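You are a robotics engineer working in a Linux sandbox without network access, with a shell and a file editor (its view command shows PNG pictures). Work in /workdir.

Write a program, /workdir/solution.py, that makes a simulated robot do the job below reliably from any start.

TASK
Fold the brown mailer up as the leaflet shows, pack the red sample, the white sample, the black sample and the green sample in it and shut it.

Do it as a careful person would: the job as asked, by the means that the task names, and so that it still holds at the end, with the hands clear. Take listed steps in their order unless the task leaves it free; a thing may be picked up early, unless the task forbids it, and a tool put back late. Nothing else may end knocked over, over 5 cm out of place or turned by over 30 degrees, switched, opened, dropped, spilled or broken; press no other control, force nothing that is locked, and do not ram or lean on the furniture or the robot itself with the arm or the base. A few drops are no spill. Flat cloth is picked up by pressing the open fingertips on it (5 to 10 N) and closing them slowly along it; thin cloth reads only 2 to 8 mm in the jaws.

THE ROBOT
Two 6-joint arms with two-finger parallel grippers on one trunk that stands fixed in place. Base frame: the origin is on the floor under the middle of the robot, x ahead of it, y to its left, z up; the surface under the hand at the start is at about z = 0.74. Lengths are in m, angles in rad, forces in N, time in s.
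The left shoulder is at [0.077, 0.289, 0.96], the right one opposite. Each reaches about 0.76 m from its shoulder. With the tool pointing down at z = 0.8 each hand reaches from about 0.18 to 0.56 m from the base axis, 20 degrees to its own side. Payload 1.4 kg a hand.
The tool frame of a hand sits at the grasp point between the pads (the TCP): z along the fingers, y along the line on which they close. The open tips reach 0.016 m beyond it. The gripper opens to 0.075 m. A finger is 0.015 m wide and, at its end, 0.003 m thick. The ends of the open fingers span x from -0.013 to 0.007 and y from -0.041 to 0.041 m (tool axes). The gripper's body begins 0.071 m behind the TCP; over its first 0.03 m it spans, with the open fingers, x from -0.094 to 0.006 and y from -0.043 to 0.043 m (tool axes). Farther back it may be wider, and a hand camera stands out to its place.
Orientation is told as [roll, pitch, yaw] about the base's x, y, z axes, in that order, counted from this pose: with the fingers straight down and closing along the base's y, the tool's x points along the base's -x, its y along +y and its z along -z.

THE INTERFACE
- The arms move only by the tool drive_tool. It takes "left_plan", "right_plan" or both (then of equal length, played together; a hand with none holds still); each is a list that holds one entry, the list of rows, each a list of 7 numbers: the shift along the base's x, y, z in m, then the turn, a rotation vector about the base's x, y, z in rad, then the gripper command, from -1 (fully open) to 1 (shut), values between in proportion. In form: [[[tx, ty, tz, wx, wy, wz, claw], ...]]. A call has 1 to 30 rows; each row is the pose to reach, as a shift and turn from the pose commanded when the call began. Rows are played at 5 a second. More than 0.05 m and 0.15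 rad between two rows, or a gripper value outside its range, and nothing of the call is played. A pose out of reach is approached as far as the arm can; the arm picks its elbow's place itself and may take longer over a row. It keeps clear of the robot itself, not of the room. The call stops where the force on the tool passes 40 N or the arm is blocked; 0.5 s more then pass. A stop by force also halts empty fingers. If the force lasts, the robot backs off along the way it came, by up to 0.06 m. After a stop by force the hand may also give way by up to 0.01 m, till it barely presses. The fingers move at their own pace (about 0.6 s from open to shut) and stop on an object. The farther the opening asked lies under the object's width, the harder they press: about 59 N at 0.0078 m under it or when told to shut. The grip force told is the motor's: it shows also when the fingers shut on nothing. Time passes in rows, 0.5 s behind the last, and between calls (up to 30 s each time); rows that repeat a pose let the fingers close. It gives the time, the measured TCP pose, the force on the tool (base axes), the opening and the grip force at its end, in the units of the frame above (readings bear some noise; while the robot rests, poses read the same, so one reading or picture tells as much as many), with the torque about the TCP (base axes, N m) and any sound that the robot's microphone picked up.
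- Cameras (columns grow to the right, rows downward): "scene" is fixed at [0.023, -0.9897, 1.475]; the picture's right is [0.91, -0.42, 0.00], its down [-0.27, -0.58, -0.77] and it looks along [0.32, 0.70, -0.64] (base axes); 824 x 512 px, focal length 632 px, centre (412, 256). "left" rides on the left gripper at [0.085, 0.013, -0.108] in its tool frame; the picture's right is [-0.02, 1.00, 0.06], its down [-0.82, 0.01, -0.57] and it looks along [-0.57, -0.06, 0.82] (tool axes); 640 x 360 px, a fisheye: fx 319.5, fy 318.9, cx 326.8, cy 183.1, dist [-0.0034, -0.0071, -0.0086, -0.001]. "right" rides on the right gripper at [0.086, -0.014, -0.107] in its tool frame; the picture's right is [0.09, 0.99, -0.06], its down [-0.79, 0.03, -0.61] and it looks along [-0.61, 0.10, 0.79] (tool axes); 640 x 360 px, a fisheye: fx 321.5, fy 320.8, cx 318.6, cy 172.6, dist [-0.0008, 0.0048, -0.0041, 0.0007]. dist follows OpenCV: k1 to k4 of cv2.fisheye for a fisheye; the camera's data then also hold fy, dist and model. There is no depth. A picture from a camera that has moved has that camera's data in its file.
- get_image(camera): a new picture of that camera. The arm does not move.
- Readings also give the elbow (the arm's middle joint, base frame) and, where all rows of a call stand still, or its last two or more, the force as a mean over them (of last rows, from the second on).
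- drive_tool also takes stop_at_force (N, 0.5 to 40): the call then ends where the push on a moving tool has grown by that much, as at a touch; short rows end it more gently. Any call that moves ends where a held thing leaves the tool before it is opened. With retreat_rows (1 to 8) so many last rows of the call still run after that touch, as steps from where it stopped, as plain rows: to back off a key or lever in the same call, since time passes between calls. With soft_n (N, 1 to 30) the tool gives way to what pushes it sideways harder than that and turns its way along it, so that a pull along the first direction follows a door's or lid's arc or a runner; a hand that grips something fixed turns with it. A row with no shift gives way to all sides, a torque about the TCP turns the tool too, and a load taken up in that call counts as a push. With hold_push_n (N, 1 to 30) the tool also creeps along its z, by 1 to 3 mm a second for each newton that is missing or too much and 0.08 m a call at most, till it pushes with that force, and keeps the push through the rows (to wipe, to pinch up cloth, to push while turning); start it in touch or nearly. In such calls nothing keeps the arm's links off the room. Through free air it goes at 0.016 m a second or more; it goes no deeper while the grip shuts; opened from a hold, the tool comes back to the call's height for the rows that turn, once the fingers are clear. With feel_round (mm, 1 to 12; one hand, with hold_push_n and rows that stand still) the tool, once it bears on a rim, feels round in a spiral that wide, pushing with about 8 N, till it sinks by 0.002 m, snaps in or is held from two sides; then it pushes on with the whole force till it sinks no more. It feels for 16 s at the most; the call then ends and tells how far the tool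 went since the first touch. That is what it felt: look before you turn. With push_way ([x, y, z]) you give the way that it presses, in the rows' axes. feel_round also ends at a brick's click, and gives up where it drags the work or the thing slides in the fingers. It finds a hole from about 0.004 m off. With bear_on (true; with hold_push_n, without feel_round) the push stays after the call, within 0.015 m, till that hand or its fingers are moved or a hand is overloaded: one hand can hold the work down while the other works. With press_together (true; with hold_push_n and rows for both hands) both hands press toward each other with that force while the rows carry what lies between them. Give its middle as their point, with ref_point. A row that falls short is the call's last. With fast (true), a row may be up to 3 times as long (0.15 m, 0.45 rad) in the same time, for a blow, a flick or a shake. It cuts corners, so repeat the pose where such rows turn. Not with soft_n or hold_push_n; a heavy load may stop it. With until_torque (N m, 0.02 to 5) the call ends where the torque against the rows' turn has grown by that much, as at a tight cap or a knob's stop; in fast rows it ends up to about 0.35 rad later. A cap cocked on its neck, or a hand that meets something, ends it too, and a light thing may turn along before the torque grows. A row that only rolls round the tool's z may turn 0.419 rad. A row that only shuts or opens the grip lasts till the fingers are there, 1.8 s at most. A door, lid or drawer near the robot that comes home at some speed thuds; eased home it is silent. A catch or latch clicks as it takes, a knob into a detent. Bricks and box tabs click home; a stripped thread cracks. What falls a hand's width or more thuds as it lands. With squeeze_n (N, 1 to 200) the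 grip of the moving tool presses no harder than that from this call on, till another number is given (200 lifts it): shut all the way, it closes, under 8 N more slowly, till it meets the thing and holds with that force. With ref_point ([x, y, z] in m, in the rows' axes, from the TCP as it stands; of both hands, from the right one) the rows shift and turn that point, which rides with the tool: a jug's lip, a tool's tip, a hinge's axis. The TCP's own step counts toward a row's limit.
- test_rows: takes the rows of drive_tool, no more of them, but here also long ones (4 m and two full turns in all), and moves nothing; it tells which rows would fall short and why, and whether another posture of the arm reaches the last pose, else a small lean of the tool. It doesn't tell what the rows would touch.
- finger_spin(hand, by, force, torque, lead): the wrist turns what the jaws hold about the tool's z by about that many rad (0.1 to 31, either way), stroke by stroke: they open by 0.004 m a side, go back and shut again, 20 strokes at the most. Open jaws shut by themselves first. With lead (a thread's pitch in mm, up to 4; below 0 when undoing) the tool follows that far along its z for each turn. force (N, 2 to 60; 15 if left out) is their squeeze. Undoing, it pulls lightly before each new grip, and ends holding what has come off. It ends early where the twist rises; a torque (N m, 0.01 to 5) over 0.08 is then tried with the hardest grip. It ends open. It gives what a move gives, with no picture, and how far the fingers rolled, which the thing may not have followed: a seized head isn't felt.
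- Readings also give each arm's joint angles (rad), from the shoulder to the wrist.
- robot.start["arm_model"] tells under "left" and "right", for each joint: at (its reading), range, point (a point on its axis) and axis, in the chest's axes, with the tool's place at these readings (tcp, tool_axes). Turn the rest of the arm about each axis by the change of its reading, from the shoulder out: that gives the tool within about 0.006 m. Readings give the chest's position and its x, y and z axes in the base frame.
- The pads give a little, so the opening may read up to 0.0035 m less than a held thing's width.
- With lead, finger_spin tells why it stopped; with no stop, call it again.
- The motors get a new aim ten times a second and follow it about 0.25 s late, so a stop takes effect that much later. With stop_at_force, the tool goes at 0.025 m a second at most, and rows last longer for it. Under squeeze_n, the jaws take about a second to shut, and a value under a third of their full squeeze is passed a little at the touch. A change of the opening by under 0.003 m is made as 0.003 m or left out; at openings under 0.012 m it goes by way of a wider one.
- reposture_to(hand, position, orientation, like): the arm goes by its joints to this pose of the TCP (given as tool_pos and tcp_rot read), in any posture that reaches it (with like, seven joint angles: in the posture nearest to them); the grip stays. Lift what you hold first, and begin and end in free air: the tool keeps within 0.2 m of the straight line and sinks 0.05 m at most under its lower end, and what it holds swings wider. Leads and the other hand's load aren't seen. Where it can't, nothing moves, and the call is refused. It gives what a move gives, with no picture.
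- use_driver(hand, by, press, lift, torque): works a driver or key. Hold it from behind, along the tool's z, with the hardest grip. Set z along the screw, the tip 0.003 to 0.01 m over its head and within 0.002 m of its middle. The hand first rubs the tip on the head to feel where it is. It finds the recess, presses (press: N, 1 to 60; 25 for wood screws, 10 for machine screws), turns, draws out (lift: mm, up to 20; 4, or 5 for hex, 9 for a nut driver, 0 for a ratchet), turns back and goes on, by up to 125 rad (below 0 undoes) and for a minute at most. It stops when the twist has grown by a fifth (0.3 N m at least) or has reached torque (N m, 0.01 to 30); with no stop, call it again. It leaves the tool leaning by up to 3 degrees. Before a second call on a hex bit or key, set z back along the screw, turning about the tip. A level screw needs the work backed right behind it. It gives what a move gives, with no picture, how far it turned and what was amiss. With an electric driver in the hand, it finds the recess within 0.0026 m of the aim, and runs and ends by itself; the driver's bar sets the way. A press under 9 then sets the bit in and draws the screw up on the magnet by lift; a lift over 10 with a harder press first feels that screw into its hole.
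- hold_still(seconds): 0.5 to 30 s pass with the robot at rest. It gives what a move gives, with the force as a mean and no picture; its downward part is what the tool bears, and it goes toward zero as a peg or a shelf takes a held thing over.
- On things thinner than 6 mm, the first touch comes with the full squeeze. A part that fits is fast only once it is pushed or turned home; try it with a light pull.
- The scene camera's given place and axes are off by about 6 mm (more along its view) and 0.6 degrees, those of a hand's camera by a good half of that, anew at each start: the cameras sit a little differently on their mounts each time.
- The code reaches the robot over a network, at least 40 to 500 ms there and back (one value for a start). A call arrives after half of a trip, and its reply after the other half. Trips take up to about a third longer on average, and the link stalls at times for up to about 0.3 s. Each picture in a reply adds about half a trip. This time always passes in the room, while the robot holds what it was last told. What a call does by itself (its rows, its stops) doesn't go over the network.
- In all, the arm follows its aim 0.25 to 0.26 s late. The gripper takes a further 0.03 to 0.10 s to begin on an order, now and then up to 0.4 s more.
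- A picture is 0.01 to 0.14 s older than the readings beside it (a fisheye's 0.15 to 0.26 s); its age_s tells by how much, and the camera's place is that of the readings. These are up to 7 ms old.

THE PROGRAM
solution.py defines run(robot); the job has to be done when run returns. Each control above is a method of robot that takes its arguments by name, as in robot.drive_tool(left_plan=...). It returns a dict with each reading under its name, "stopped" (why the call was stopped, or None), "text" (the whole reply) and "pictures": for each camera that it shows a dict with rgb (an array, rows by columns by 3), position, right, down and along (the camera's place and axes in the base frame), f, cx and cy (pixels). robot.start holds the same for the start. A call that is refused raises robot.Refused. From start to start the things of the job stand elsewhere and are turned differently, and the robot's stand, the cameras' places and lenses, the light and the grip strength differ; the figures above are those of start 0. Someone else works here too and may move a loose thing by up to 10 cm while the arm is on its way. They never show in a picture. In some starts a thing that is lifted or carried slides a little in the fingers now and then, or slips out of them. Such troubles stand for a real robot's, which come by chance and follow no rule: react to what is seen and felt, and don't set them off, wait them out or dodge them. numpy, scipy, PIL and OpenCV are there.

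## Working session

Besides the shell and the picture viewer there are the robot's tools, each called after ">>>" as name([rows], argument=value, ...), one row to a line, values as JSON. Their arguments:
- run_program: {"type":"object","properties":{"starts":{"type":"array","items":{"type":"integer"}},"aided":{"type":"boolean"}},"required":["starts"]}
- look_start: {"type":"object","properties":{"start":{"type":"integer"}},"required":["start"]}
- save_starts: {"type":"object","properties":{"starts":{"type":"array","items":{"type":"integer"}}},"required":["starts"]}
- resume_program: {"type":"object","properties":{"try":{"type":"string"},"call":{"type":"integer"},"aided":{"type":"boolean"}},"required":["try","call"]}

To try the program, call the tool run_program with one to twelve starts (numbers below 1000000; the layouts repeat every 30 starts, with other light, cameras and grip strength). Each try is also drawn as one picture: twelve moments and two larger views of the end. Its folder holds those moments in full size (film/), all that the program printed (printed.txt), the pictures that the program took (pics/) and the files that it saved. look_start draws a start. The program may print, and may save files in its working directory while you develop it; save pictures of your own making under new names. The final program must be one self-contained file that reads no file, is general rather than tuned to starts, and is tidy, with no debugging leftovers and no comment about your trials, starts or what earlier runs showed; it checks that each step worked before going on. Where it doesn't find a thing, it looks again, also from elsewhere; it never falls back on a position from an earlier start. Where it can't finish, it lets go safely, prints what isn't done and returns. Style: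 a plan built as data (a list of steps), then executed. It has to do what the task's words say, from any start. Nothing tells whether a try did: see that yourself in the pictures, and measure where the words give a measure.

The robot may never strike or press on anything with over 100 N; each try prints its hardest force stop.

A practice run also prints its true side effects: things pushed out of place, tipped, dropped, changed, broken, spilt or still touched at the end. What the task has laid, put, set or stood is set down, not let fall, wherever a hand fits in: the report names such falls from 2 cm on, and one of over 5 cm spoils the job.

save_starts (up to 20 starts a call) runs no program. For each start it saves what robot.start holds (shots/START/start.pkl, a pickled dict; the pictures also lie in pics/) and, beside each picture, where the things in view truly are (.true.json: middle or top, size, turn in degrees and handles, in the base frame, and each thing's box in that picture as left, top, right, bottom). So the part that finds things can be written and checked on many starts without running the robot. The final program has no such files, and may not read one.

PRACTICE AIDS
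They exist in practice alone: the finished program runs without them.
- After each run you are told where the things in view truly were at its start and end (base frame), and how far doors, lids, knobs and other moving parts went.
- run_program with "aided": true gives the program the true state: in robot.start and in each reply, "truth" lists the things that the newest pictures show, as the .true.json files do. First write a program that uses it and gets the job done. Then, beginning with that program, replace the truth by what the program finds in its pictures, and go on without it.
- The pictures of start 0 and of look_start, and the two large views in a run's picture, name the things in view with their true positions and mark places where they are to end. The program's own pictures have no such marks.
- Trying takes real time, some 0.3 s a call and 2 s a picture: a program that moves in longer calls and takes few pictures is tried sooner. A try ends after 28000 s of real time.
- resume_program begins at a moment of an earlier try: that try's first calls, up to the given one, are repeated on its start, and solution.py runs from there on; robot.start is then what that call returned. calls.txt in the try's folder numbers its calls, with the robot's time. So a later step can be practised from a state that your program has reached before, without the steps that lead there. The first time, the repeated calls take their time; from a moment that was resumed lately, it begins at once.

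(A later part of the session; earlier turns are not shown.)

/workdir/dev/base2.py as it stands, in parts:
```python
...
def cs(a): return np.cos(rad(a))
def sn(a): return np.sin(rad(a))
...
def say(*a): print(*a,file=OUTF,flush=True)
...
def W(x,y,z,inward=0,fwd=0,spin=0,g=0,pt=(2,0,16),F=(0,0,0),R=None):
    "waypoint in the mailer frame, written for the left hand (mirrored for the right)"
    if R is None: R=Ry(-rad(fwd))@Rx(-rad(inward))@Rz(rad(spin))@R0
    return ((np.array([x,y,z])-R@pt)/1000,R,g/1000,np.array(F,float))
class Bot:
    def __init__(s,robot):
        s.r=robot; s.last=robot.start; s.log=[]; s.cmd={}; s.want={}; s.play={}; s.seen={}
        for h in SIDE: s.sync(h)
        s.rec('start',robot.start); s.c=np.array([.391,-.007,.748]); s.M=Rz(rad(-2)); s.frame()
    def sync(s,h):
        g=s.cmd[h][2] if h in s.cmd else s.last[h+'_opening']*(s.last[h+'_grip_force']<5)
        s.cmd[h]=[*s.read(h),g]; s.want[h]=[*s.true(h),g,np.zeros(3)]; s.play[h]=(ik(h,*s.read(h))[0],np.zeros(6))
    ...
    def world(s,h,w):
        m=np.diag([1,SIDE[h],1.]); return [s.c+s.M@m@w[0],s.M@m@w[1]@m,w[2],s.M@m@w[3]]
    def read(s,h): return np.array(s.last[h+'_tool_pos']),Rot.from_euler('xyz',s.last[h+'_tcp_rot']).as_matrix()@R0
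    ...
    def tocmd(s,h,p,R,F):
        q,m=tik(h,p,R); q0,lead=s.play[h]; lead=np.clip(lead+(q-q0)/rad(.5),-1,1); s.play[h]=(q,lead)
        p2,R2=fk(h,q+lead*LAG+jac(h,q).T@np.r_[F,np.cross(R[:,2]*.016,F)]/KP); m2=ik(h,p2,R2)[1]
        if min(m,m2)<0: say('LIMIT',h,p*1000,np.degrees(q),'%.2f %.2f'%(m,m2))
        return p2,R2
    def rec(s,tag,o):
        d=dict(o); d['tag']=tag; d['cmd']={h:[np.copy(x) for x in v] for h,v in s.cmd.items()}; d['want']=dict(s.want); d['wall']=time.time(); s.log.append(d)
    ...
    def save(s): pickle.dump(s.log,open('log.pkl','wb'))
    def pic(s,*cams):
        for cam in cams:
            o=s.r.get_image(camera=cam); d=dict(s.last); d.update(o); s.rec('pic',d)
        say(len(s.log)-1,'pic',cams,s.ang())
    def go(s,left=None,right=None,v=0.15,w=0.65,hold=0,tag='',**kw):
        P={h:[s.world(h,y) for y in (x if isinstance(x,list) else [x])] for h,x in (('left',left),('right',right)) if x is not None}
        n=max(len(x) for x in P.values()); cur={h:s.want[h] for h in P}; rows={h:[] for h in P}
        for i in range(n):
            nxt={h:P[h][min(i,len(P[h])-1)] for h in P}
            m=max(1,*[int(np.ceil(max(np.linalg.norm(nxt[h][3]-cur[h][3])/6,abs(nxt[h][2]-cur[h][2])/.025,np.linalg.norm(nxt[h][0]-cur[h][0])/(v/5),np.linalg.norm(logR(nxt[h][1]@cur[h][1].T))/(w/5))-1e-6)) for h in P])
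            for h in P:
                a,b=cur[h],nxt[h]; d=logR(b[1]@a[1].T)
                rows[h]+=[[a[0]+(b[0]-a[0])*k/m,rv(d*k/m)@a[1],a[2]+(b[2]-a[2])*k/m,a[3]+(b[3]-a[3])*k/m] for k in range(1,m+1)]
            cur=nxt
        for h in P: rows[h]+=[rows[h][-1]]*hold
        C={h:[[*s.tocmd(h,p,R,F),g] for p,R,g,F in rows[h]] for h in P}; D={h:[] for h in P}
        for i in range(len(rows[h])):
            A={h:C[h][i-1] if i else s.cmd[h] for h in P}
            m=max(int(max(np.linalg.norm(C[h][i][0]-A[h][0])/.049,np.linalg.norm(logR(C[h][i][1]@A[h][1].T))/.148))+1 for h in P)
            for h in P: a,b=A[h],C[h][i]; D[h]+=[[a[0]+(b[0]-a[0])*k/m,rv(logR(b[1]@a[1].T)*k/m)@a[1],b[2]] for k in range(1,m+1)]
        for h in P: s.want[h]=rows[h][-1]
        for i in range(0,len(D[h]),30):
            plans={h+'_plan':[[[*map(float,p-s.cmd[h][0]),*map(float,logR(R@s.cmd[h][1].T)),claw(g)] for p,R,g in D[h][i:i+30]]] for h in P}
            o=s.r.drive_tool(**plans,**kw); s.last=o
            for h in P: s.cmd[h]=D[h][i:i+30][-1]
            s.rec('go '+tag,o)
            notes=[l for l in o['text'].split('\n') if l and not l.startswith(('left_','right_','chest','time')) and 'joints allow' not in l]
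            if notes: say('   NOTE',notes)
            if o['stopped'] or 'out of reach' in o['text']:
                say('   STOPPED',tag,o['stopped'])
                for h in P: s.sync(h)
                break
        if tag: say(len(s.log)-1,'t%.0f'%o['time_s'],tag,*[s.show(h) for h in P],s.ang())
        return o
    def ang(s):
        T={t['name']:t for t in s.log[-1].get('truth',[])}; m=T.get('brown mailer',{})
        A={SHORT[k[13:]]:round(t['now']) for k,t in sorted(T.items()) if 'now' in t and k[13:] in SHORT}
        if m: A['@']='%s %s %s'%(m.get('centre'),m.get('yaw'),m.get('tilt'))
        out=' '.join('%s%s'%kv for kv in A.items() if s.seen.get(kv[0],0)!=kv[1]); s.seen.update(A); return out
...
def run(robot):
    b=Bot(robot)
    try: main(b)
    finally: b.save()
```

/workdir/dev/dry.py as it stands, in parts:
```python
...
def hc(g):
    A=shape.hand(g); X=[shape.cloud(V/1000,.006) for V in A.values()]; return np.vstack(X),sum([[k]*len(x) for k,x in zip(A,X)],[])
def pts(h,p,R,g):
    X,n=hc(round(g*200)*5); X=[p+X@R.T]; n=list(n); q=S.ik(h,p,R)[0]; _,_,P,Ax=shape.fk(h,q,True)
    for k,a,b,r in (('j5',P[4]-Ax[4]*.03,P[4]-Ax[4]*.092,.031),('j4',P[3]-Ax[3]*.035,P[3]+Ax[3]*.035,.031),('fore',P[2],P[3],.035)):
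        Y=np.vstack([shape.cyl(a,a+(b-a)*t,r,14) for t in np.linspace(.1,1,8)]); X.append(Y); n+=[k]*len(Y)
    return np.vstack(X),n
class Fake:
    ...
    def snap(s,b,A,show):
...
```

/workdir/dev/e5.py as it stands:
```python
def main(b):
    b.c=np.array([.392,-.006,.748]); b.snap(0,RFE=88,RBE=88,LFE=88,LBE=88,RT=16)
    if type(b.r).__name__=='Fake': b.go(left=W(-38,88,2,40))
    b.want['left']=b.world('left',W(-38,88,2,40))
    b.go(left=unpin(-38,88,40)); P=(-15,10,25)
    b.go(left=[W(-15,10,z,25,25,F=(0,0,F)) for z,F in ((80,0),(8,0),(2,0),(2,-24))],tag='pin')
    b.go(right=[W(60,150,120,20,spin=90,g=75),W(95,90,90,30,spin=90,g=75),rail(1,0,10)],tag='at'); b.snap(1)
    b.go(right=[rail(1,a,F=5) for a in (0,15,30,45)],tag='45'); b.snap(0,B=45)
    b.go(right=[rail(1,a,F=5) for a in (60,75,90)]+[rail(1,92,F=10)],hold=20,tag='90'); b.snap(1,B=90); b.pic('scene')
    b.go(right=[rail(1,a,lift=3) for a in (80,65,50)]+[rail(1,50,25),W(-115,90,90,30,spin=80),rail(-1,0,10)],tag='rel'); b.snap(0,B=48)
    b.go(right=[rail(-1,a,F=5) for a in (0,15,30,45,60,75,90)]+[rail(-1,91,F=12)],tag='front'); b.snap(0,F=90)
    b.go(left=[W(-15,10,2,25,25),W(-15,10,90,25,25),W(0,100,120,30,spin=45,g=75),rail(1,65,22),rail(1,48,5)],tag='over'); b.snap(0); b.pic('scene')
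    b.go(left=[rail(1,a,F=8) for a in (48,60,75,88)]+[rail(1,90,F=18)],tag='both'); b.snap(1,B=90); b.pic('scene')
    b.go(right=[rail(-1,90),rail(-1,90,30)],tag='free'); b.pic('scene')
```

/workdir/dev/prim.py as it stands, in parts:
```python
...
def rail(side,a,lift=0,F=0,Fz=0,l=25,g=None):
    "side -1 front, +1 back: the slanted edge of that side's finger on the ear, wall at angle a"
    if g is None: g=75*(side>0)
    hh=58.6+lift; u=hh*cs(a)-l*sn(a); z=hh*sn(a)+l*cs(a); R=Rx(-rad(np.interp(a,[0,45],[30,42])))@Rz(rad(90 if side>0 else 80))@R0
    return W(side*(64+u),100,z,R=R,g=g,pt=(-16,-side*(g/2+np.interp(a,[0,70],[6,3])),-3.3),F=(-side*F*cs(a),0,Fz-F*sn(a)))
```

View /workdir/tmp/a.png

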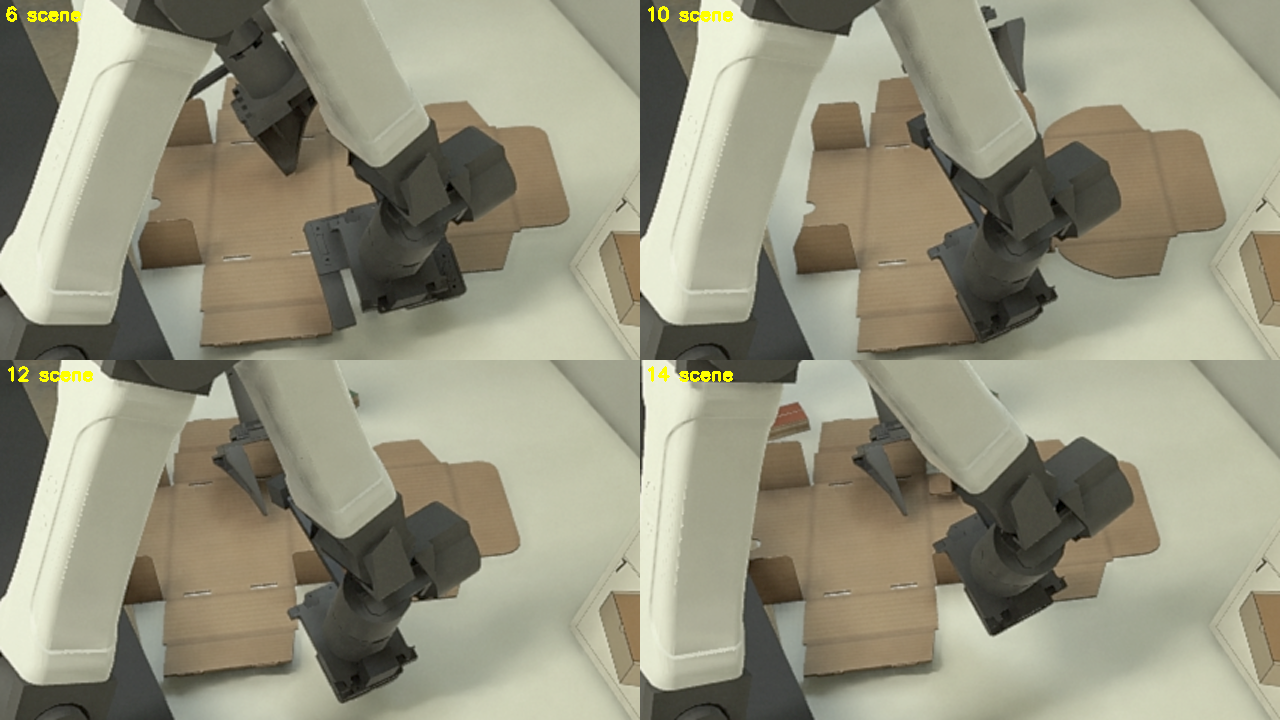

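```bash
cd /workdir && cat > dev/res.py <<'E'
import sys,os,pickle,glob,numpy as np
a=os.environ.get('RES')
if not a: print('RESUME=None'); sys.exit()
run,call=a.split(':'); run=glob.glob('/workdir/runs/%s*/'%run)[0]
t=float(open(run+'calls.txt').read().split('\n')[int(call)-1].split()[1])
L=[d for d in pickle.load(open(run+'log.pkl','rb')) if d['time_s']<=t+.06]; d=L[-1]
f=lambda D:{h:[np.asarray(x).tolist() for x in v] for h,v in D.items()}
print('RESUME=',repr((f(d['cmd']),f(d['want']))))
E
cat > dev/mk <<'E'
#!/bin/bash
cd /workdir; (cat dev/kin.py; python dev/res.py; cat dev/base2.py "$@") > solution.py && python dev/dry.py
E
python - <<'E'
s=open('dev/base2.py').read()
s=s.replace("        s.rec('start',robot.start);","""        if RESUME:
            s.cmd,s.want=[{h:[np.array(x) for x in v] for h,v in D.items()} for D in RESUME]
            if type(robot).__name__=='Fake':
                s.cmd={h:[*s.tocmd(h,*w[:2],w[3]),w[2]] for h,w in s.want.items()}; robot.s=dict(s.cmd)
        s.rec('start',robot.start);""").replace("'chest','time')","'chest','time','stops so')")
s=s.replace("s.c=np.array([.391,-.007,.748])","s.c=np.array([.392,-.006,.748])")
open('dev/base2.py','w').write(s)
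s=open('dev/e5.py').read()
s=s.replace("""    if type(b.r).__name__=='Fake': b.go(left=W(-38,88,2,40))
    b.want['left']=b.world('left',W(-38,88,2,40))
""","")
open('dev/e5.py','w').write(s)
s=open('dev/dry.py').read()
s=s.replace("hc(round(g*200)*5)","hc(round(float(g)*200)*5)")
open('dev/dry.py','w').write(s)
E
RES=021:20 dev/mk dev/prim.py dev/e5.py
```

```text
   NEAR 3 r.f2-RBE 8
   NEAR 5 r.f5-RW 8
   NEAR 7 r.f2-RFE 1 r.f3-RFE 6
   NEAR 8 l.rail-LFE 4
   NEAR 11 l.f5-LW 6
14 pic ('scene',) 
```

>>> resume_program(try="021_start8", call=20, aided=true)

```text
start 8: the program ran to its end; ended at 101 s after 14 calls; force stops 2, the hardest at 47 N; side effects: sample box left back ear is still touched; picture: runs/023_start8/film.png
truly, at the start (base frame, m): brown mailer middle [0.391, -0.007, 0.748], turned -92.0 degrees; red sample middle [0.28, 0.346, 0.756], turned 0.0 degrees; brown mailer inside top [0.395, -0.007, 0.75], turned -92.0 degrees; white sample middle [0.41, -0.377, 0.756], turned -148.0 degrees; black sample middle [0.283, -0.264, 0.756], turned 177.0 degrees; green sample middle [0.507, 0.285, 0.756], turned -67.0 degrees; brown mailer left front ear middle [0.302, 0.125, 0.748], turned to -0.0 degrees (shut 90.0, open 0.0); brown mailer right front ear middle [0.293, -0.132, 0.748], turned to -0.0 degrees (shut 90.0, open 0.0); brown mailer right outer wall middle [0.387, -0.142, 0.748], turned to 0.0 degrees (shut 90.0, open 0.0); brown mailer right wall top middle [0.386, -0.176, 0.748], turned to 0.0 degrees (shut 90.0, open 0.0); brown mailer left outer wall middle [0.396, 0.128, 0.748], turned to 0.0 degrees (shut 90.0, open 0.0); brown mailer left wall top middle [0.397, 0.163, 0.748], turned to 0.0 degrees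 (shut 90.0, open 0.0); brown mailer right inner wall middle [0.385, -0.211, 0.748], turned to 0.0 degrees (shut 90.0, open 0.0); brown mailer left inner wall middle [0.398, 0.197, 0.748], turned to 0.0 degrees (shut 90.0, open 0.0); brown mailer front wall middle [0.296, -0.003, 0.748], turned to 0.0 degrees (shut 90.0, open 0.0); brown mailer right back ear middle [0.481, -0.138, 0.748], turned to 0.0 degrees (shut 90.0, open 0.0)
truly, at the end (base frame, m): brown mailer middle [0.31, 0.09, 0.748], turned -108.0 degrees; red sample middle [0.28, 0.346, 0.756], turned 0.0 degrees; brown mailer inside top [0.314, 0.089, 0.75], turned -108.0 degrees; white sample middle [0.41, -0.377, 0.756], turned -148.0 degrees; black sample middle [0.283, -0.264, 0.756], turned 177.0 degrees; green sample middle [0.507, 0.285, 0.756], turned -67.0 degrees; brown mailer back wall middle [0.401, 0.062, 0.748], turned to -0.0 degrees (shut 90.0, open 0.0); brown mailer left back ear middle [0.421, 0.13, 0.753], turned to 170.2 degrees (shut 90.0, open 0.0); brown mailer right back ear middle [0.366, -0.043, 0.775], turned to 69.6 degrees (shut 90.0, open 0.0); brown mailer lid middle [0.49, 0.033, 0.748], turned to 0.0 degrees (shut 90.0, open 0.0); brown mailer left outer wall middle [0.351, 0.219, 0.748], turned to 0.1 degrees (shut 90.0, open 0.0); brown mailer right inner wall middle [0.249, -0.103, 0.759], turned to 1.0 degrees (shut 90.0, open 0.0); brown mailer right wall top middle [0.259, -0.071, 0.749], turned to 16.3 degrees (shut 90.0, open 0.0); brown mailer right outer wall middle [0.269, -0.038, 0.748], turned to 0.0 degrees (shut 90.0, open 0.0); brown mailer right lid wing middle [0.457, -0.077, 0.748], turned to 0.0 degrees (shut 90.0, open 0.0); brown mailer left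 lid wing middle [0.526, 0.143, 0.748], turned to 0.1 degrees (shut 90.0, open 0.0)
truly, parts that move: brown mailer left front ear turns from 90 (shut) to 0 (open) degrees: -0 at the start, -0 to 88.4 on the way, 88.1 at the end; brown mailer right front ear turns from 90 (shut) to 0 (open) degrees: -0 at the start, -0 to 88.4 on the way, 87.8 at the end; brown mailer right outer wall turns from 90 (shut) to 0 (open) degrees: 0 at the start, 0 to 0 on the way, 0 at the end; brown mailer right wall top turns from 90 (shut) to 0 (open) degrees: 0 at the start, 0 to 16.4 on the way, 16.3 at the end; brown mailer left outer wall turns from 90 (shut) to 0 (open) degrees: 0 at the start, 0 to 0.1 on the way, 0.1 at the end; brown mailer left wall top turns from 90 (shut) to 0 (open) degrees: 0 at the start, 0 to 0 on the way, 0 at the end; brown mailer right inner wall turns from 90 (shut) to 0 (open) degrees: 0 at the start, 0 to 1 on the way, 1 at the end; brown mailer left inner wall turns from 90 (shut) to 0 (open) degrees: 0 at the start, 0 to 0 on the way, 0 at the end
```

```bash
cd /workdir && dev/o 2
```

```text
runs/023_start8/ 06:34
   NOTE ['stopped in row 8 (left hand): the force on the tool passed its limit at 47 N (the readings are from after the stop); the commanded pose is now the measured one']
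   STOPPED pin stopped in row 8 (left hand): the force on the tool passed its limit at 47 N (the readings are from after the stop); the commanded pose is now the measured one
2 t74 pin l(0 -0 0|0) LBE88 LFE88 RFE88 RI1 RT16 @[0.391, 0.01, 0.748] -94.0 0
3 t78 at r(-2 -1 2|75) RBE88
4 t80 45 r(-29 8 -22|75) RBE86 @[0.353, 0.03, 0.748] -107.0 0
5 t85 90 r(-14 20 -34|75) RBE62 @[0.336, 0.036, 0.748] -112.0 0
6 pic ('scene',) 
7 t89 rel r(-2 0 3|0) RBE70 @[0.337, 0.036, 0.748] -112.0 0
8 t92 front r(-21 28 -41|0) 
9 t97 over l(2 -2 2|74) @[0.348, 0.019, 0.748] -113.0 0
10 pic ('scene',) 
   NOTE ['stopped in row 7 (left hand): the force on the tool passed its limit at 40 N (the readings are from after the stop); the commanded pose is now the measured one']
   STOPPED both stopped in row 7 (left hand): the force on the tool passed its limit at 40 N (the readings are from after the stop); the commanded pose is now the measured one
11 t99 both l(0 0 -0|74) LBE170 @[0.31, 0.09, 0.748] -108.0 0
12 pic ('scene',) 
13 t100 free r(3 0 4|0) 
14 pic ('scene',) 
34 100.3 s get_image
```

View /workdir/tmp/a.png

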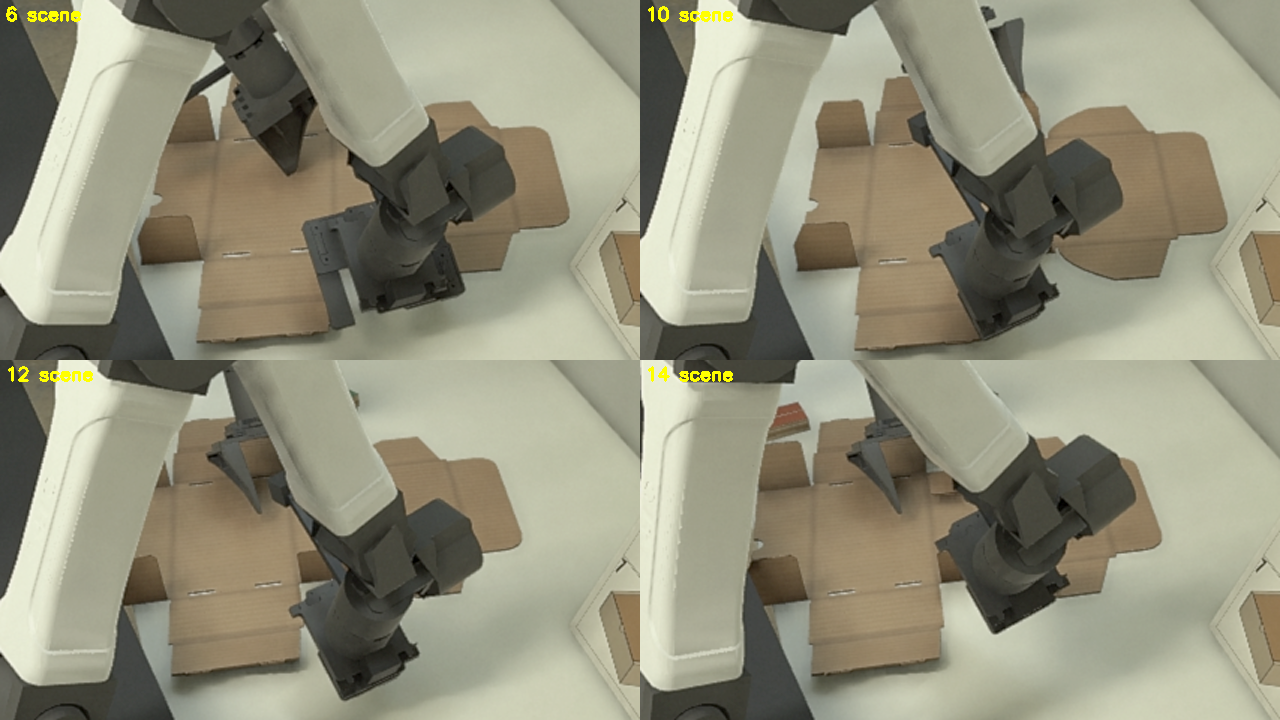

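```bash
cd /workdir && python - <<'E'
import pickle,numpy as np
np.set_printoptions(precision=3,suppress=True)
for r in ('023_start8',):
    L=pickle.load(open(f'runs/{r}/log.pkl','rb'))
    for d in L[:3]:
        T={t['name']:t for t in d.get('truth',[])}
        print(d['tag'],d['time_s'],d['left_tool_pos'],d['left_tcp_rot'],d['left_ft_force'],d['left_moment'],np.degrees(d['left_joint angles']),T.get('brown mailer',{}).get('centre'),d['right_ft_force'])
L=pickle.load(open('runs/018_start8/log.pkl','rb'))
for d in L:
    if 'pin' in d['tag']: print(d['left_ft_force'],d['right_ft_force'],d['left_tool_pos'])
E
```

```text
start 70.5 [0.3604, 0.0963, 0.7593] [-0.665, 0.052, -0.022] [-0.4, 2.5, 26.4] [-0.17, -0.07, 0.01] [ 16.1    42.112   0.    112.185  17.074  52.598  18.793] [0.392, -0.006, 0.748] [1.0, 0.1, 0.1]
go  71.9 [0.3448, 0.1359, 0.7808] [-0.417, 0.072, -0.019] [3.2, -1.7, -1.4] [-0.06, -0.04, 0.03] [ 15.986  34.492   0.    113.102  29.908  65.89   16.272] [0.385, 0.014, 0.748] [1.7, -0.6, -0.4]
go pin 74.1 [0.3594, 0.0559, 0.7649] [-0.148, -0.388, -0.024] [0.7, -0.9, 0.0] [0.05, 0.04, -0.02] [ 38.216  30.596   0.    120.493   5.901  96.085  33.919] [0.391, 0.01, 0.748] [-0.6, -0.1, -0.9]
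[0.0, -0.8, 0.1] [-0.3, -1.6, 23.0] [0.3103, 0.1685, 0.8555]
[0.3, -0.2, 24.7] [0.6, 0.4, -1.0] [0.3958, 0.0333, 0.7618]
[-2.2, 1.6, 26.6] [1.4, 1.2, 0.1] [0.3602, 0.096, 0.759]
```

```bash
cd /workdir && ls runs/023_start8/film && python - <<'E'
import cv2,glob,numpy as np
f=sorted(glob.glob('runs/023_start8/film/*.png'))
ims=[cv2.imread(x) for x in f]; print(ims[0].shape)
E
```

```text
00_69s.png
01_74s.png
02_80s.png
03_85s.png
04_85s.png
05_91s.png
06_91s.png
07_97s.png
08_97s.png
09_99s.png
10_100s.png
11_101s.png
(400, 640, 3)
```

```bash
cd /workdir && sed -i "s/    b.go(left=unpin(-38,88,40)); P=.*/    pry2(b,'right'); b.go(left=unpin(-38,88,40))/" dev/e5.py && python - <<'E'
s=open('dev/base2.py').read()
s=s.replace("""                for h in P: s.sync(h)
                break""","""                say(s.ang()); raise SystemError""").replace("    finally: b.save()","    except SystemError: b.pic('scene')\n    finally: b.save()").replace("say('   STOPPED',tag,o['stopped'])","say('   STOPPED',tag)")
open('dev/base2.py','w').write(s)
E
RES=018:15 dev/mk dev/prim.py dev/e5.py
```

```text
   NEAR 4 r.f2-RBE 8
   NEAR 6 r.f5-RW 8
   NEAR 8 r.f2-RFE 1 r.f3-RFE 6
   NEAR 9 l.rail-LFE 4
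   NEAR 12 l.f5-LW 6
15 pic ('scene',) 
```

>>> resume_program(try="018_start8", call=15, aided=true)

```text
start 8: the program ran to its end; ended at 99 s after 15 calls; force stops 0; side effects: sample box left side is still touched; sample box left back ear is still touched; picture: runs/024_start8/film.png
truly, at the start (base frame, m): brown mailer middle [0.391, -0.007, 0.748], turned -92.0 degrees; red sample middle [0.28, 0.346, 0.756], turned 0.0 degrees; brown mailer inside top [0.395, -0.007, 0.75], turned -92.0 degrees; white sample middle [0.41, -0.377, 0.756], turned -148.0 degrees; black sample middle [0.283, -0.264, 0.756], turned 177.0 degrees; green sample middle [0.507, 0.285, 0.756], turned -67.0 degrees; brown mailer left front ear middle [0.302, 0.125, 0.748], turned to -0.0 degrees (shut 90.0, open 0.0); brown mailer right front ear middle [0.293, -0.132, 0.748], turned to -0.0 degrees (shut 90.0, open 0.0); brown mailer right outer wall middle [0.387, -0.142, 0.748], turned to 0.0 degrees (shut 90.0, open 0.0); brown mailer right wall top middle [0.386, -0.176, 0.748], turned to 0.0 degrees (shut 90.0, open 0.0); brown mailer left outer wall middle [0.396, 0.128, 0.748], turned to 0.0 degrees (shut 90.0, open 0.0); brown mailer left wall top middle [0.397, 0.163, 0.748], turned to 0.0 degrees (shut 90.0, open 0.0); brown mailer right inner wall middle [0.385, -0.211, 0.748], turned to 0.0 degrees (shut 90.0, open 0.0); brown mailer left inner wall middle [0.398, 0.197, 0.748], turned to 0.0 degrees (shut 90.0, open 0.0); brown mailer front wall middle [0.296, -0.003, 0.748], turned to 0.0 degrees (shut 90.0, open 0.0); brown mailer right back ear middle [0.481, -0.138, 0.748], turned to 0.0 degrees (shut 90.0, open 0.0)
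truly, at the end (base frame, m): brown mailer middle [0.365, -0.015, 0.748], turned -96.0 degrees; red sample middle [0.28, 0.346, 0.756], turned 0.0 degrees; brown mailer inside top [0.369, -0.016, 0.75], turned -96.0 degrees; white sample middle [0.41, -0.377, 0.756], turned -148.0 degrees; black sample middle [0.282, -0.266, 0.756], turned 174.0 degrees; green sample middle [0.507, 0.285, 0.756], turned -67.0 degrees; brown mailer left outer wall middle [0.378, 0.119, 0.748], turned to -0.0 degrees (shut 90.0, open 0.0); brown mailer left wall top middle [0.382, 0.154, 0.748], turned to 0.2 degrees (shut 90.0, open 0.0); brown mailer left back ear middle [0.469, 0.102, 0.764], turned to 20.5 degrees (shut 90.0, open 0.0); brown mailer left inner wall middle [0.385, 0.188, 0.748], turned to 0.1 degrees (shut 90.0, open 0.0); brown mailer right front ear middle [0.262, -0.106, 0.777], turned to 88.1 degrees (shut 90.0, open 0.0); brown mailer right outer wall middle [0.352, -0.15, 0.748], turned to -0.0 degrees (shut 90.0, open 0.0); brown mailer left front ear middle [0.282, 0.094, 0.777], turned to 87.9 degrees (shut 90.0, open 0.0); brown mailer right back ear middle [0.443, -0.127, 0.782], turned to 83.2 degrees (shut 90.0, open 0.0); brown mailer right wall top middle [0.348, -0.184, 0.749], turned to 5.6 degrees (shut 90.0, open 0.0); brown mailer back wall middle [0.46, -0.025, 0.754], turned to 10.4 degrees (shut 90.0, open 0.0)
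truly, parts that move: brown mailer left front ear turns from 90 (shut) to 0 (open) degrees: -0 at the start, -0 to 88.4 on the way, 87.9 at the end; brown mailer right front ear turns from 90 (shut) to 0 (open) degrees: -0 at the start, -0 to 128.5 on the way, 88.1 at the end; brown mailer right outer wall turns from 90 (shut) to 0 (open) degrees: 0 at the start, 0 to 0.1 on the way, -0 at the end; brown mailer right wall top turns from 90 (shut) to 0 (open) degrees: 0 at the start, 0 to 5.6 on the way, 5.6 at the end; brown mailer left outer wall turns from 90 (shut) to 0 (open) degrees: 0 at the start, 0 to 1 on the way, -0 at the end; brown mailer left wall top turns from 90 (shut) to 0 (open) degrees: 0 at the start, 0 to 0.2 on the way, 0.2 at the end; brown mailer right inner wall turns from 90 (shut) to 0 (open) degrees: 0 at the start, 0 to 2.9 on the way, 2.9 at the end; brown mailer left inner wall turns from 90 (shut) to 0 (open) degrees: 0 at the start, 0 to 0.1 on the way, 0.1 at the end
```

```bash
cd /workdir && dev/o 2
```

```text
runs/024_start8/ 06:41
1 t68 pry2 r(-1 -1 -2|75) LBE88 LFE88 RFE88 RI3 RT5 @[0.392, -0.006, 0.748] -92.0 0
3 t73 pin l(-9 7 -8|0) RBE88
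4 t77 at r(-2 -3 -1|75) 
5 t78 45 r(9 10 -16|75) B16 RBE80 RT6 @[0.385, -0.007, 0.748] -97.0 0
6 t84 90 r(40 14 -8|75) B38 RBE68 @[0.384, -0.007, 0.748] -97.0 0
7 pic ('scene',) 
8 t88 rel r(12 -28 29|0) B14 RBE83 RFE128
9 t90 front r(-22 28 -44|0) RFE88 @[0.385, -0.007, 0.748] -97.0 0
10 t96 over l(4 -1 6|74) B12 LBE89 @[0.386, -0.008, 0.752] -97.0 4
11 pic ('scene',) 
12 t98 both l(48 18 -8|75) LBE67 LO1
13 pic ('scene',) B9 LBE49 @[0.381, -0.015, 0.753] -96.0 4
14 t99 free r(2 1 1|0) B10 LBE20 LO0 @[0.365, -0.015, 0.748] -96.0 0
15 pic ('scene',) 
30 99.3 s get_image
```

View /workdir/tmp/a.png

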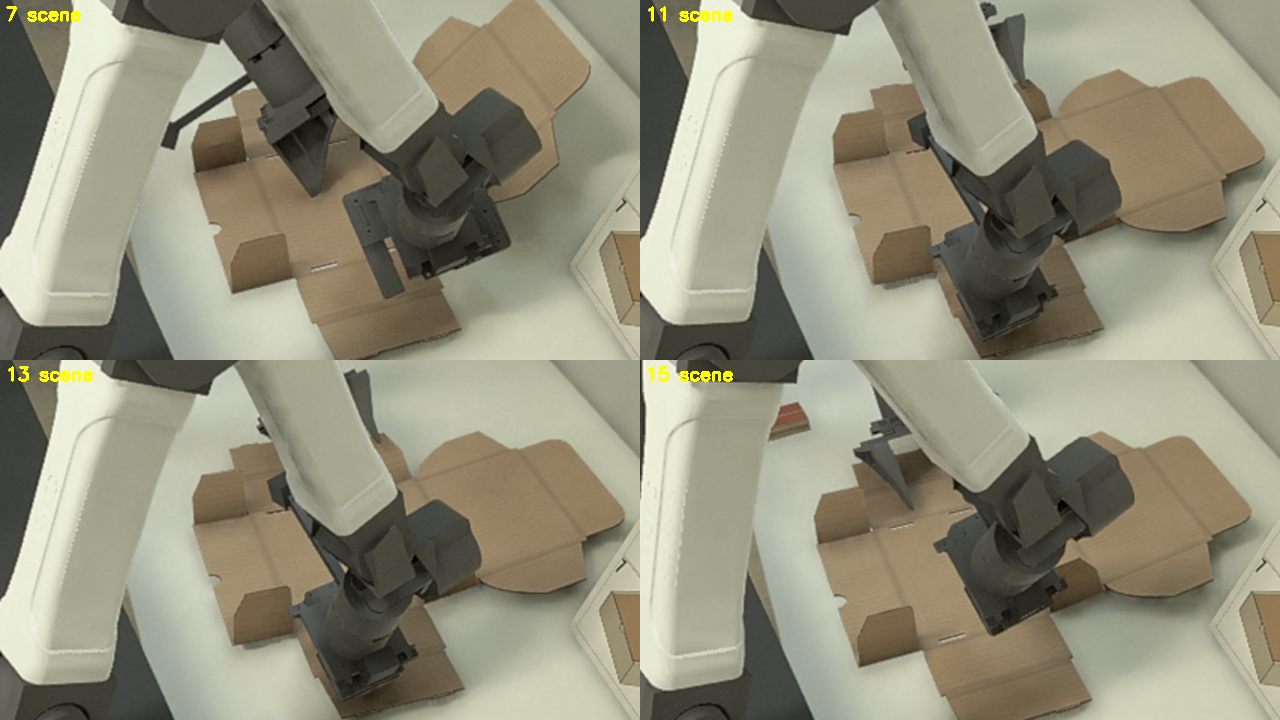

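```bash
cd /workdir
cat >> dev/prim.py <<'E'
def handle(side,a,g=0,up=0,Fz=0,T=0,hh=42,l=35):
    u=hh*cs(a)-l*sn(a); z=hh*sn(a)+l*cs(a); lean=np.interp(a,[0,90],[-5,45] if side>0 else [12,-35]); f=T*1000/(u*u+z*z)
    return W(side*(64+u),100,z,0,lean,g=g,pt=(0,0,4+up),F=(-side*f*z,0,Fz+f*u))
def lift(b,h,side):
    H=lambda *a,**k: handle(side,*a,**k)
    b.go(**{h:[H(0,30,55),H(0,30)]}); b.go(**{h:H(0)},hold=3,squeeze_n=14,tag='grip'); b.snap(0)
    b.go(**{h:[H(a,T=.2) for a in (0,15,30,45)]},tag='45')
    b.go(**{h:[H(a,T=.2) for a in (60,75,90)]},tag='90')
E
cat > dev/e5.py <<'E'
def main(b):
    b.snap(0,RFE=88,RBE=88,LFE=88,LBE=88,RT=8)
    b.go(left=[W(-25,60,z,20,10,g=0,F=(0,0,F)) for z,F in ((80,0),(8,0),(2,0),(2,-24))],right=W(-90,120,110,g=30),tag='pin')
    lift(b,'right',-1); b.snap(0,F=90); b.pic('scene')
    b.go(right=[handle(-1,a) for a in (70,50)]+[handle(-1,50,30)]*3+[handle(-1,50,30,50)],tag='rel'); b.snap(0,F=48)
    lift(b,'right',1); b.go(right=handle(1,90,T=.2,Fz=-10),tag='press');b.snap(1,B=90)
    b.go(left=[W(-25,60,2,20,10),W(-25,60,100,20,10),W(-40,100,120,30,spin=45,g=75),rail(-1,65,22,g=75),rail(-1,48,5,g=75)],tag='over'); b.snap(0); b.pic('scene')
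    b.go(left=[rail(-1,a,F=F,g=75) for a,F in ((48,1),(60,3),(75,5),(88,8),(90,20))],tag='both'); b.snap(1,F=90); b.pic('scene')
    b.go(right=[handle(1,90)]+[handle(1,90,30)]*3+[handle(1,90,30,50)],tag='free'); b.pic('scene')
E
sed -i 's/Rz(rad(90 if side>0 else 80))/Rz(rad(90))/' dev/prim.py
RES=024:17 dev/mk dev/prim.py dev/e5.py
```

```text
   BODY 0.147 1 right cam
   BODY 0.155 0 right cam
3 t6 grip r(0 3 -2|0) 
   NEAR 3 r.f2-RFE 2
   BODY 0.155 0 right cam
4 t8 45 r(0 1 -0|0) 
LIMIT right [ 361.8 -105.   793.3] [ 23.5  70.6  51.3  89.8 -15.4  24.7] -0.04 -0.04
5 t10 90 r(0 1 -0|0) 
   NEAR 5 l.f2-LFE 7 l.f3-LFE 3 l.f4-LFE 2 l.f5-LFE 1 r.f3-RBE 6 r.f4-RBE 0 r.f5-RBE -1 r.rail-RBE -1
   NEAR 7 l.f3-LFE 4 l.f4-LFE 3 l.f5-LFE 0 l.rail-LFE 8
LIMIT right [ 499.6 -109.8  841.8] [20.4 77.  13.4 93.5 -2.8 25.9] -0.11 -0.09
LIMIT right [ 497.2 -109.7  814.4] [20.5 79.9 13.4 90.6 -2.8 26. ] -0.06 -0.03
9 t17 grip r(2 1 1|0) 
   NEAR 9 l.f3-LFE 4 l.f4-LFE 3 l.f5-LFE 0 l.rail-LFE 8 r.f2-RBE 2
   NEAR 12 l.f2-LBE 8 l.f3-LBE 6 l.f3-LFE 4 l.f4-LFE 3 l.f4-LID 4 l.f4-LW 4 l.f5-LFE 0 l.f5-LID 4 l.f5-LW 4 l.j5-LID -1 l.j5-LW 0 l.j5-TK 0 l.rail-LFE 8 l.rail-LID 7 l.rail-LW 5 r.cam-F 5 r.cam-RFE 7 r.f4-LID 6 r.f4-RW 6 r.f5-LID 6 r.f5-RW 6
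   NEAR 13 r.cam-F 5 r.cam-RFE 7 r.f4-LID 6 r.f4-RW 6 r.f5-LID 6 r.f5-RW 6
   NEAR 15 l.f3-LW 8 l.f4-LW 7 l.f5-LW 3 r.f4-LID 6 r.f4-RW 6 r.f5-LID 6 r.f5-RW 6
18 pic ('scene',) 
```

```bash
cd /workdir && sed -i 's/\[-5,45\] if side>0 else \[12,-35\]/[5,44] if side>0 else [2,-22]/' dev/prim.py && sed -i 's/W(-25,60,\([z0-9]*\),20,10/W(-15,15,\1,15,24/g' dev/e5.py && RES=024:17 dev/mk dev/prim.py dev/e5.py
```

```text
   ARMS 0.014 2 j5 j5
   ARMS 0.015 0 j5 j5
3 t7 grip r(-1 1 -2|0) 
   NEAR 3 r.f2-RFE 2
   ARMS 0.01 1 j5 j5
4 t8 45 r(0 1 -0|0) 
   NEAR 5 r.f4-RBE 0 r.f5-RBE 0
   NEAR 9 r.f2-RBE 1
   ARMS 0.02 2 j5 j5
11 t18 90 r(-1 -1 1|0) 
   ARMS 0.02 0 j5 j5
12 t19 press r(-1 -1 1|0) 
   NEAR 12 r.cam-F 7 r.f4-LID 4 r.f4-RW 4 r.f5-LID 4 r.f5-RW 4
   ARMS 0.018 4 j5 j5
13 t25 over l(-2 -1 -2|75) 
   NEAR 13 r.cam-F 7 r.f4-LID 4 r.f4-RW 4 r.f5-LID 4 r.f5-RW 4
   NEAR 15 l.f3-LW 8 l.f4-LW 7 l.f5-LW 3 r.f4-LID 4 r.f4-RW 4 r.f5-LID 4 r.f5-RW 4
18 pic ('scene',) 
```

```bash
cd /workdir && sed -i 's/\[5,44\] if side>0 else \[2,-22\]/[5,44] if side>0 else [2,-14]/; s/hh=42,l=35/hh=42,l=39/' dev/prim.py && sed -i 's/W(-15,15,\([z0-9]*\),15,24/W(-15,8,\1,25,24/g' dev/e5.py && RES=024:17 dev/mk dev/prim.py dev/e5.py
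```

```text
   NEAR 3 r.f2-RFE 5
   NEAR 5 l.rail-LFE 6
   NEAR 7 l.rail-LFE 6
   NEAR 9 l.rail-LFE 6 r.f2-RBE 5
   NEAR 12 l.rail-LFE 6
   NEAR 15 l.f3-LW 8 l.f4-LW 7 l.f5-LW 3
18 pic ('scene',) 
```

>>> resume_program(try="024_start8", call=17, aided=true)

```text
start 8: the program ran to its end; ended at 103 s after 18 calls; force stops 0; side effects: sample box left front ear is still touched; picture: runs/025_start8/film.png
truly, at the start (base frame, m): brown mailer middle [0.391, -0.007, 0.748], turned -92.0 degrees; red sample middle [0.28, 0.346, 0.756], turned 0.0 degrees; brown mailer inside top [0.395, -0.007, 0.75], turned -92.0 degrees; white sample middle [0.41, -0.377, 0.756], turned -148.0 degrees; black sample middle [0.283, -0.264, 0.756], turned 177.0 degrees; green sample middle [0.507, 0.285, 0.756], turned -67.0 degrees; brown mailer left front ear middle [0.302, 0.125, 0.748], turned to -0.0 degrees (shut 90.0, open 0.0); brown mailer right front ear middle [0.293, -0.132, 0.748], turned to -0.0 degrees (shut 90.0, open 0.0); brown mailer right outer wall middle [0.387, -0.142, 0.748], turned to 0.0 degrees (shut 90.0, open 0.0); brown mailer right wall top middle [0.386, -0.176, 0.748], turned to 0.0 degrees (shut 90.0, open 0.0); brown mailer left outer wall middle [0.396, 0.128, 0.748], turned to 0.0 degrees (shut 90.0, open 0.0); brown mailer left wall top middle [0.397, 0.163, 0.748], turned to 0.0 degrees (shut 90.0, open 0.0); brown mailer right inner wall middle [0.385, -0.211, 0.748], turned to 0.0 degrees (shut 90.0, open 0.0); brown mailer left inner wall middle [0.398, 0.197, 0.748], turned to 0.0 degrees (shut 90.0, open 0.0); brown mailer front wall middle [0.296, -0.003, 0.748], turned to 0.0 degrees (shut 90.0, open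 0.0); brown mailer right back ear middle [0.481, -0.138, 0.748], turned to 0.0 degrees (shut 90.0, open 0.0)
truly, at the end (base frame, m): brown mailer middle [0.382, -0.014, 0.748], turned -97.0 degrees; red sample middle [0.28, 0.346, 0.756], turned 0.0 degrees; brown mailer inside top [0.386, -0.015, 0.75], turned -97.0 degrees; white sample middle [0.41, -0.377, 0.756], turned -148.0 degrees; black sample middle [0.283, -0.264, 0.756], turned 177.0 degrees; green sample middle [0.507, 0.285, 0.756], turned -67.0 degrees; brown mailer left front ear middle [0.3, 0.096, 0.777], turned to 89.7 degrees (shut 90.0, open 0.0); brown mailer left outer wall middle [0.397, 0.12, 0.749], turned to 0.6 degrees (shut 90.0, open 0.0); brown mailer right outer wall middle [0.366, -0.149, 0.749], turned to 0.3 degrees (shut 90.0, open 0.0); brown mailer right back ear middle [0.455, -0.124, 0.784], turned to 88.5 degrees (shut 90.0, open 0.0); brown mailer left wall top middle [0.401, 0.154, 0.749], turned to -0.0 degrees (shut 90.0, open 0.0); brown mailer right front ear middle [0.277, -0.104, 0.777], turned to 88.4 degrees (shut 90.0, open 0.0); brown mailer right wall top middle [0.362, -0.183, 0.749], turned to 5.6 degrees (shut 90.0, open 0.0); brown mailer front wall middle [0.287, -0.004, 0.748], turned to 0.1 degrees (shut 90.0, open 0.0); brown mailer left back ear middle [0.479, 0.076, 0.784], turned to 88.1 degrees (shut 90.0, open 0.0); brown mailer right inner wall middle [0.359, -0.217, 0.754], turned to 2.9 degrees (shut 90.0, open 0.0)
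truly, parts that move: brown mailer left front ear turns from 90 (shut) to 0 (open) degrees: -0 at the start, -0 to 90 on the way, 89.7 at the end; brown mailer right front ear turns from 90 (shut) to 0 (open) degrees: -0 at the start, -0 to 89.9 on the way, 88.4 at the end; brown mailer right outer wall turns from 90 (shut) to 0 (open) degrees: 0 at the start, 0 to 0.3 on the way, 0.3 at the end; brown mailer right wall top turns from 90 (shut) to 0 (open) degrees: 0 at the start, 0 to 5.6 on the way, 5.6 at the end; brown mailer left outer wall turns from 90 (shut) to 0 (open) degrees: 0 at the start, 0 to 0.6 on the way, 0.6 at the end; brown mailer left wall top turns from 90 (shut) to 0 (open) degrees: 0 at the start, 0 to 0 on the way, -0 at the end; brown mailer right inner wall turns from 90 (shut) to 0 (open) degrees: 0 at the start, 0 to 2.9 on the way, 2.9 at the end; brown mailer left inner wall turns from 90 (shut) to 0 (open) degrees: 0 at the start, 0 to 0 on the way, -0 at the end
```

```bash
cd /workdir && dev/o 2
```

```text
runs/025_start8/ 06:47
1 t73 pin l(-8 7 -7|0) r(-1 -0 -1|30) LBE88 LFE88 RBE88 RFE88 RI3 RT5 @[0.392, -0.006, 0.748] -92.0 0
3 t77 grip r(-1 1 -1|3) RFE90
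4 t78 45 r(-12 8 -10|3) F13 @[0.402, -0.006, 0.748] -88.0 0
5 t80 90 r(-34 9 11|3) F26 RFE89 RT6 @[0.406, -0.005, 0.748] -86.0 0
6 pic ('scene',) 
7 t82 rel r(-2 -1 -2|30) F9 RFE88
9 t87 grip r(0 -6 0|4) RBE86 @[0.407, -0.005, 0.748] -86.0 0
10 t89 45 r(-3 5 -14|3) B17 RBE91 @[0.394, -0.011, 0.748] -94.0 0
11 t91 90 r(4 12 -2|3) B41 F6 RBE90 @[0.386, -0.014, 0.748] -98.0 0
12 t92 press r(1 13 -5|3) B40
13 t98 over l(1 -1 3|75) B41 F5 LFE90 @[0.382, -0.015, 0.748] -97.0 0
14 pic ('scene',) 
15 t100 both l(-52 4 -9|75) F0 @[0.381, -0.015, 0.748] -97.0 0
16 pic ('scene',) 
17 t103 free r(-0 -1 -1|30) LO1 RBE88 @[0.382, -0.014, 0.748] -97.0 0
18 pic ('scene',) 
35 103.1 s get_image
```

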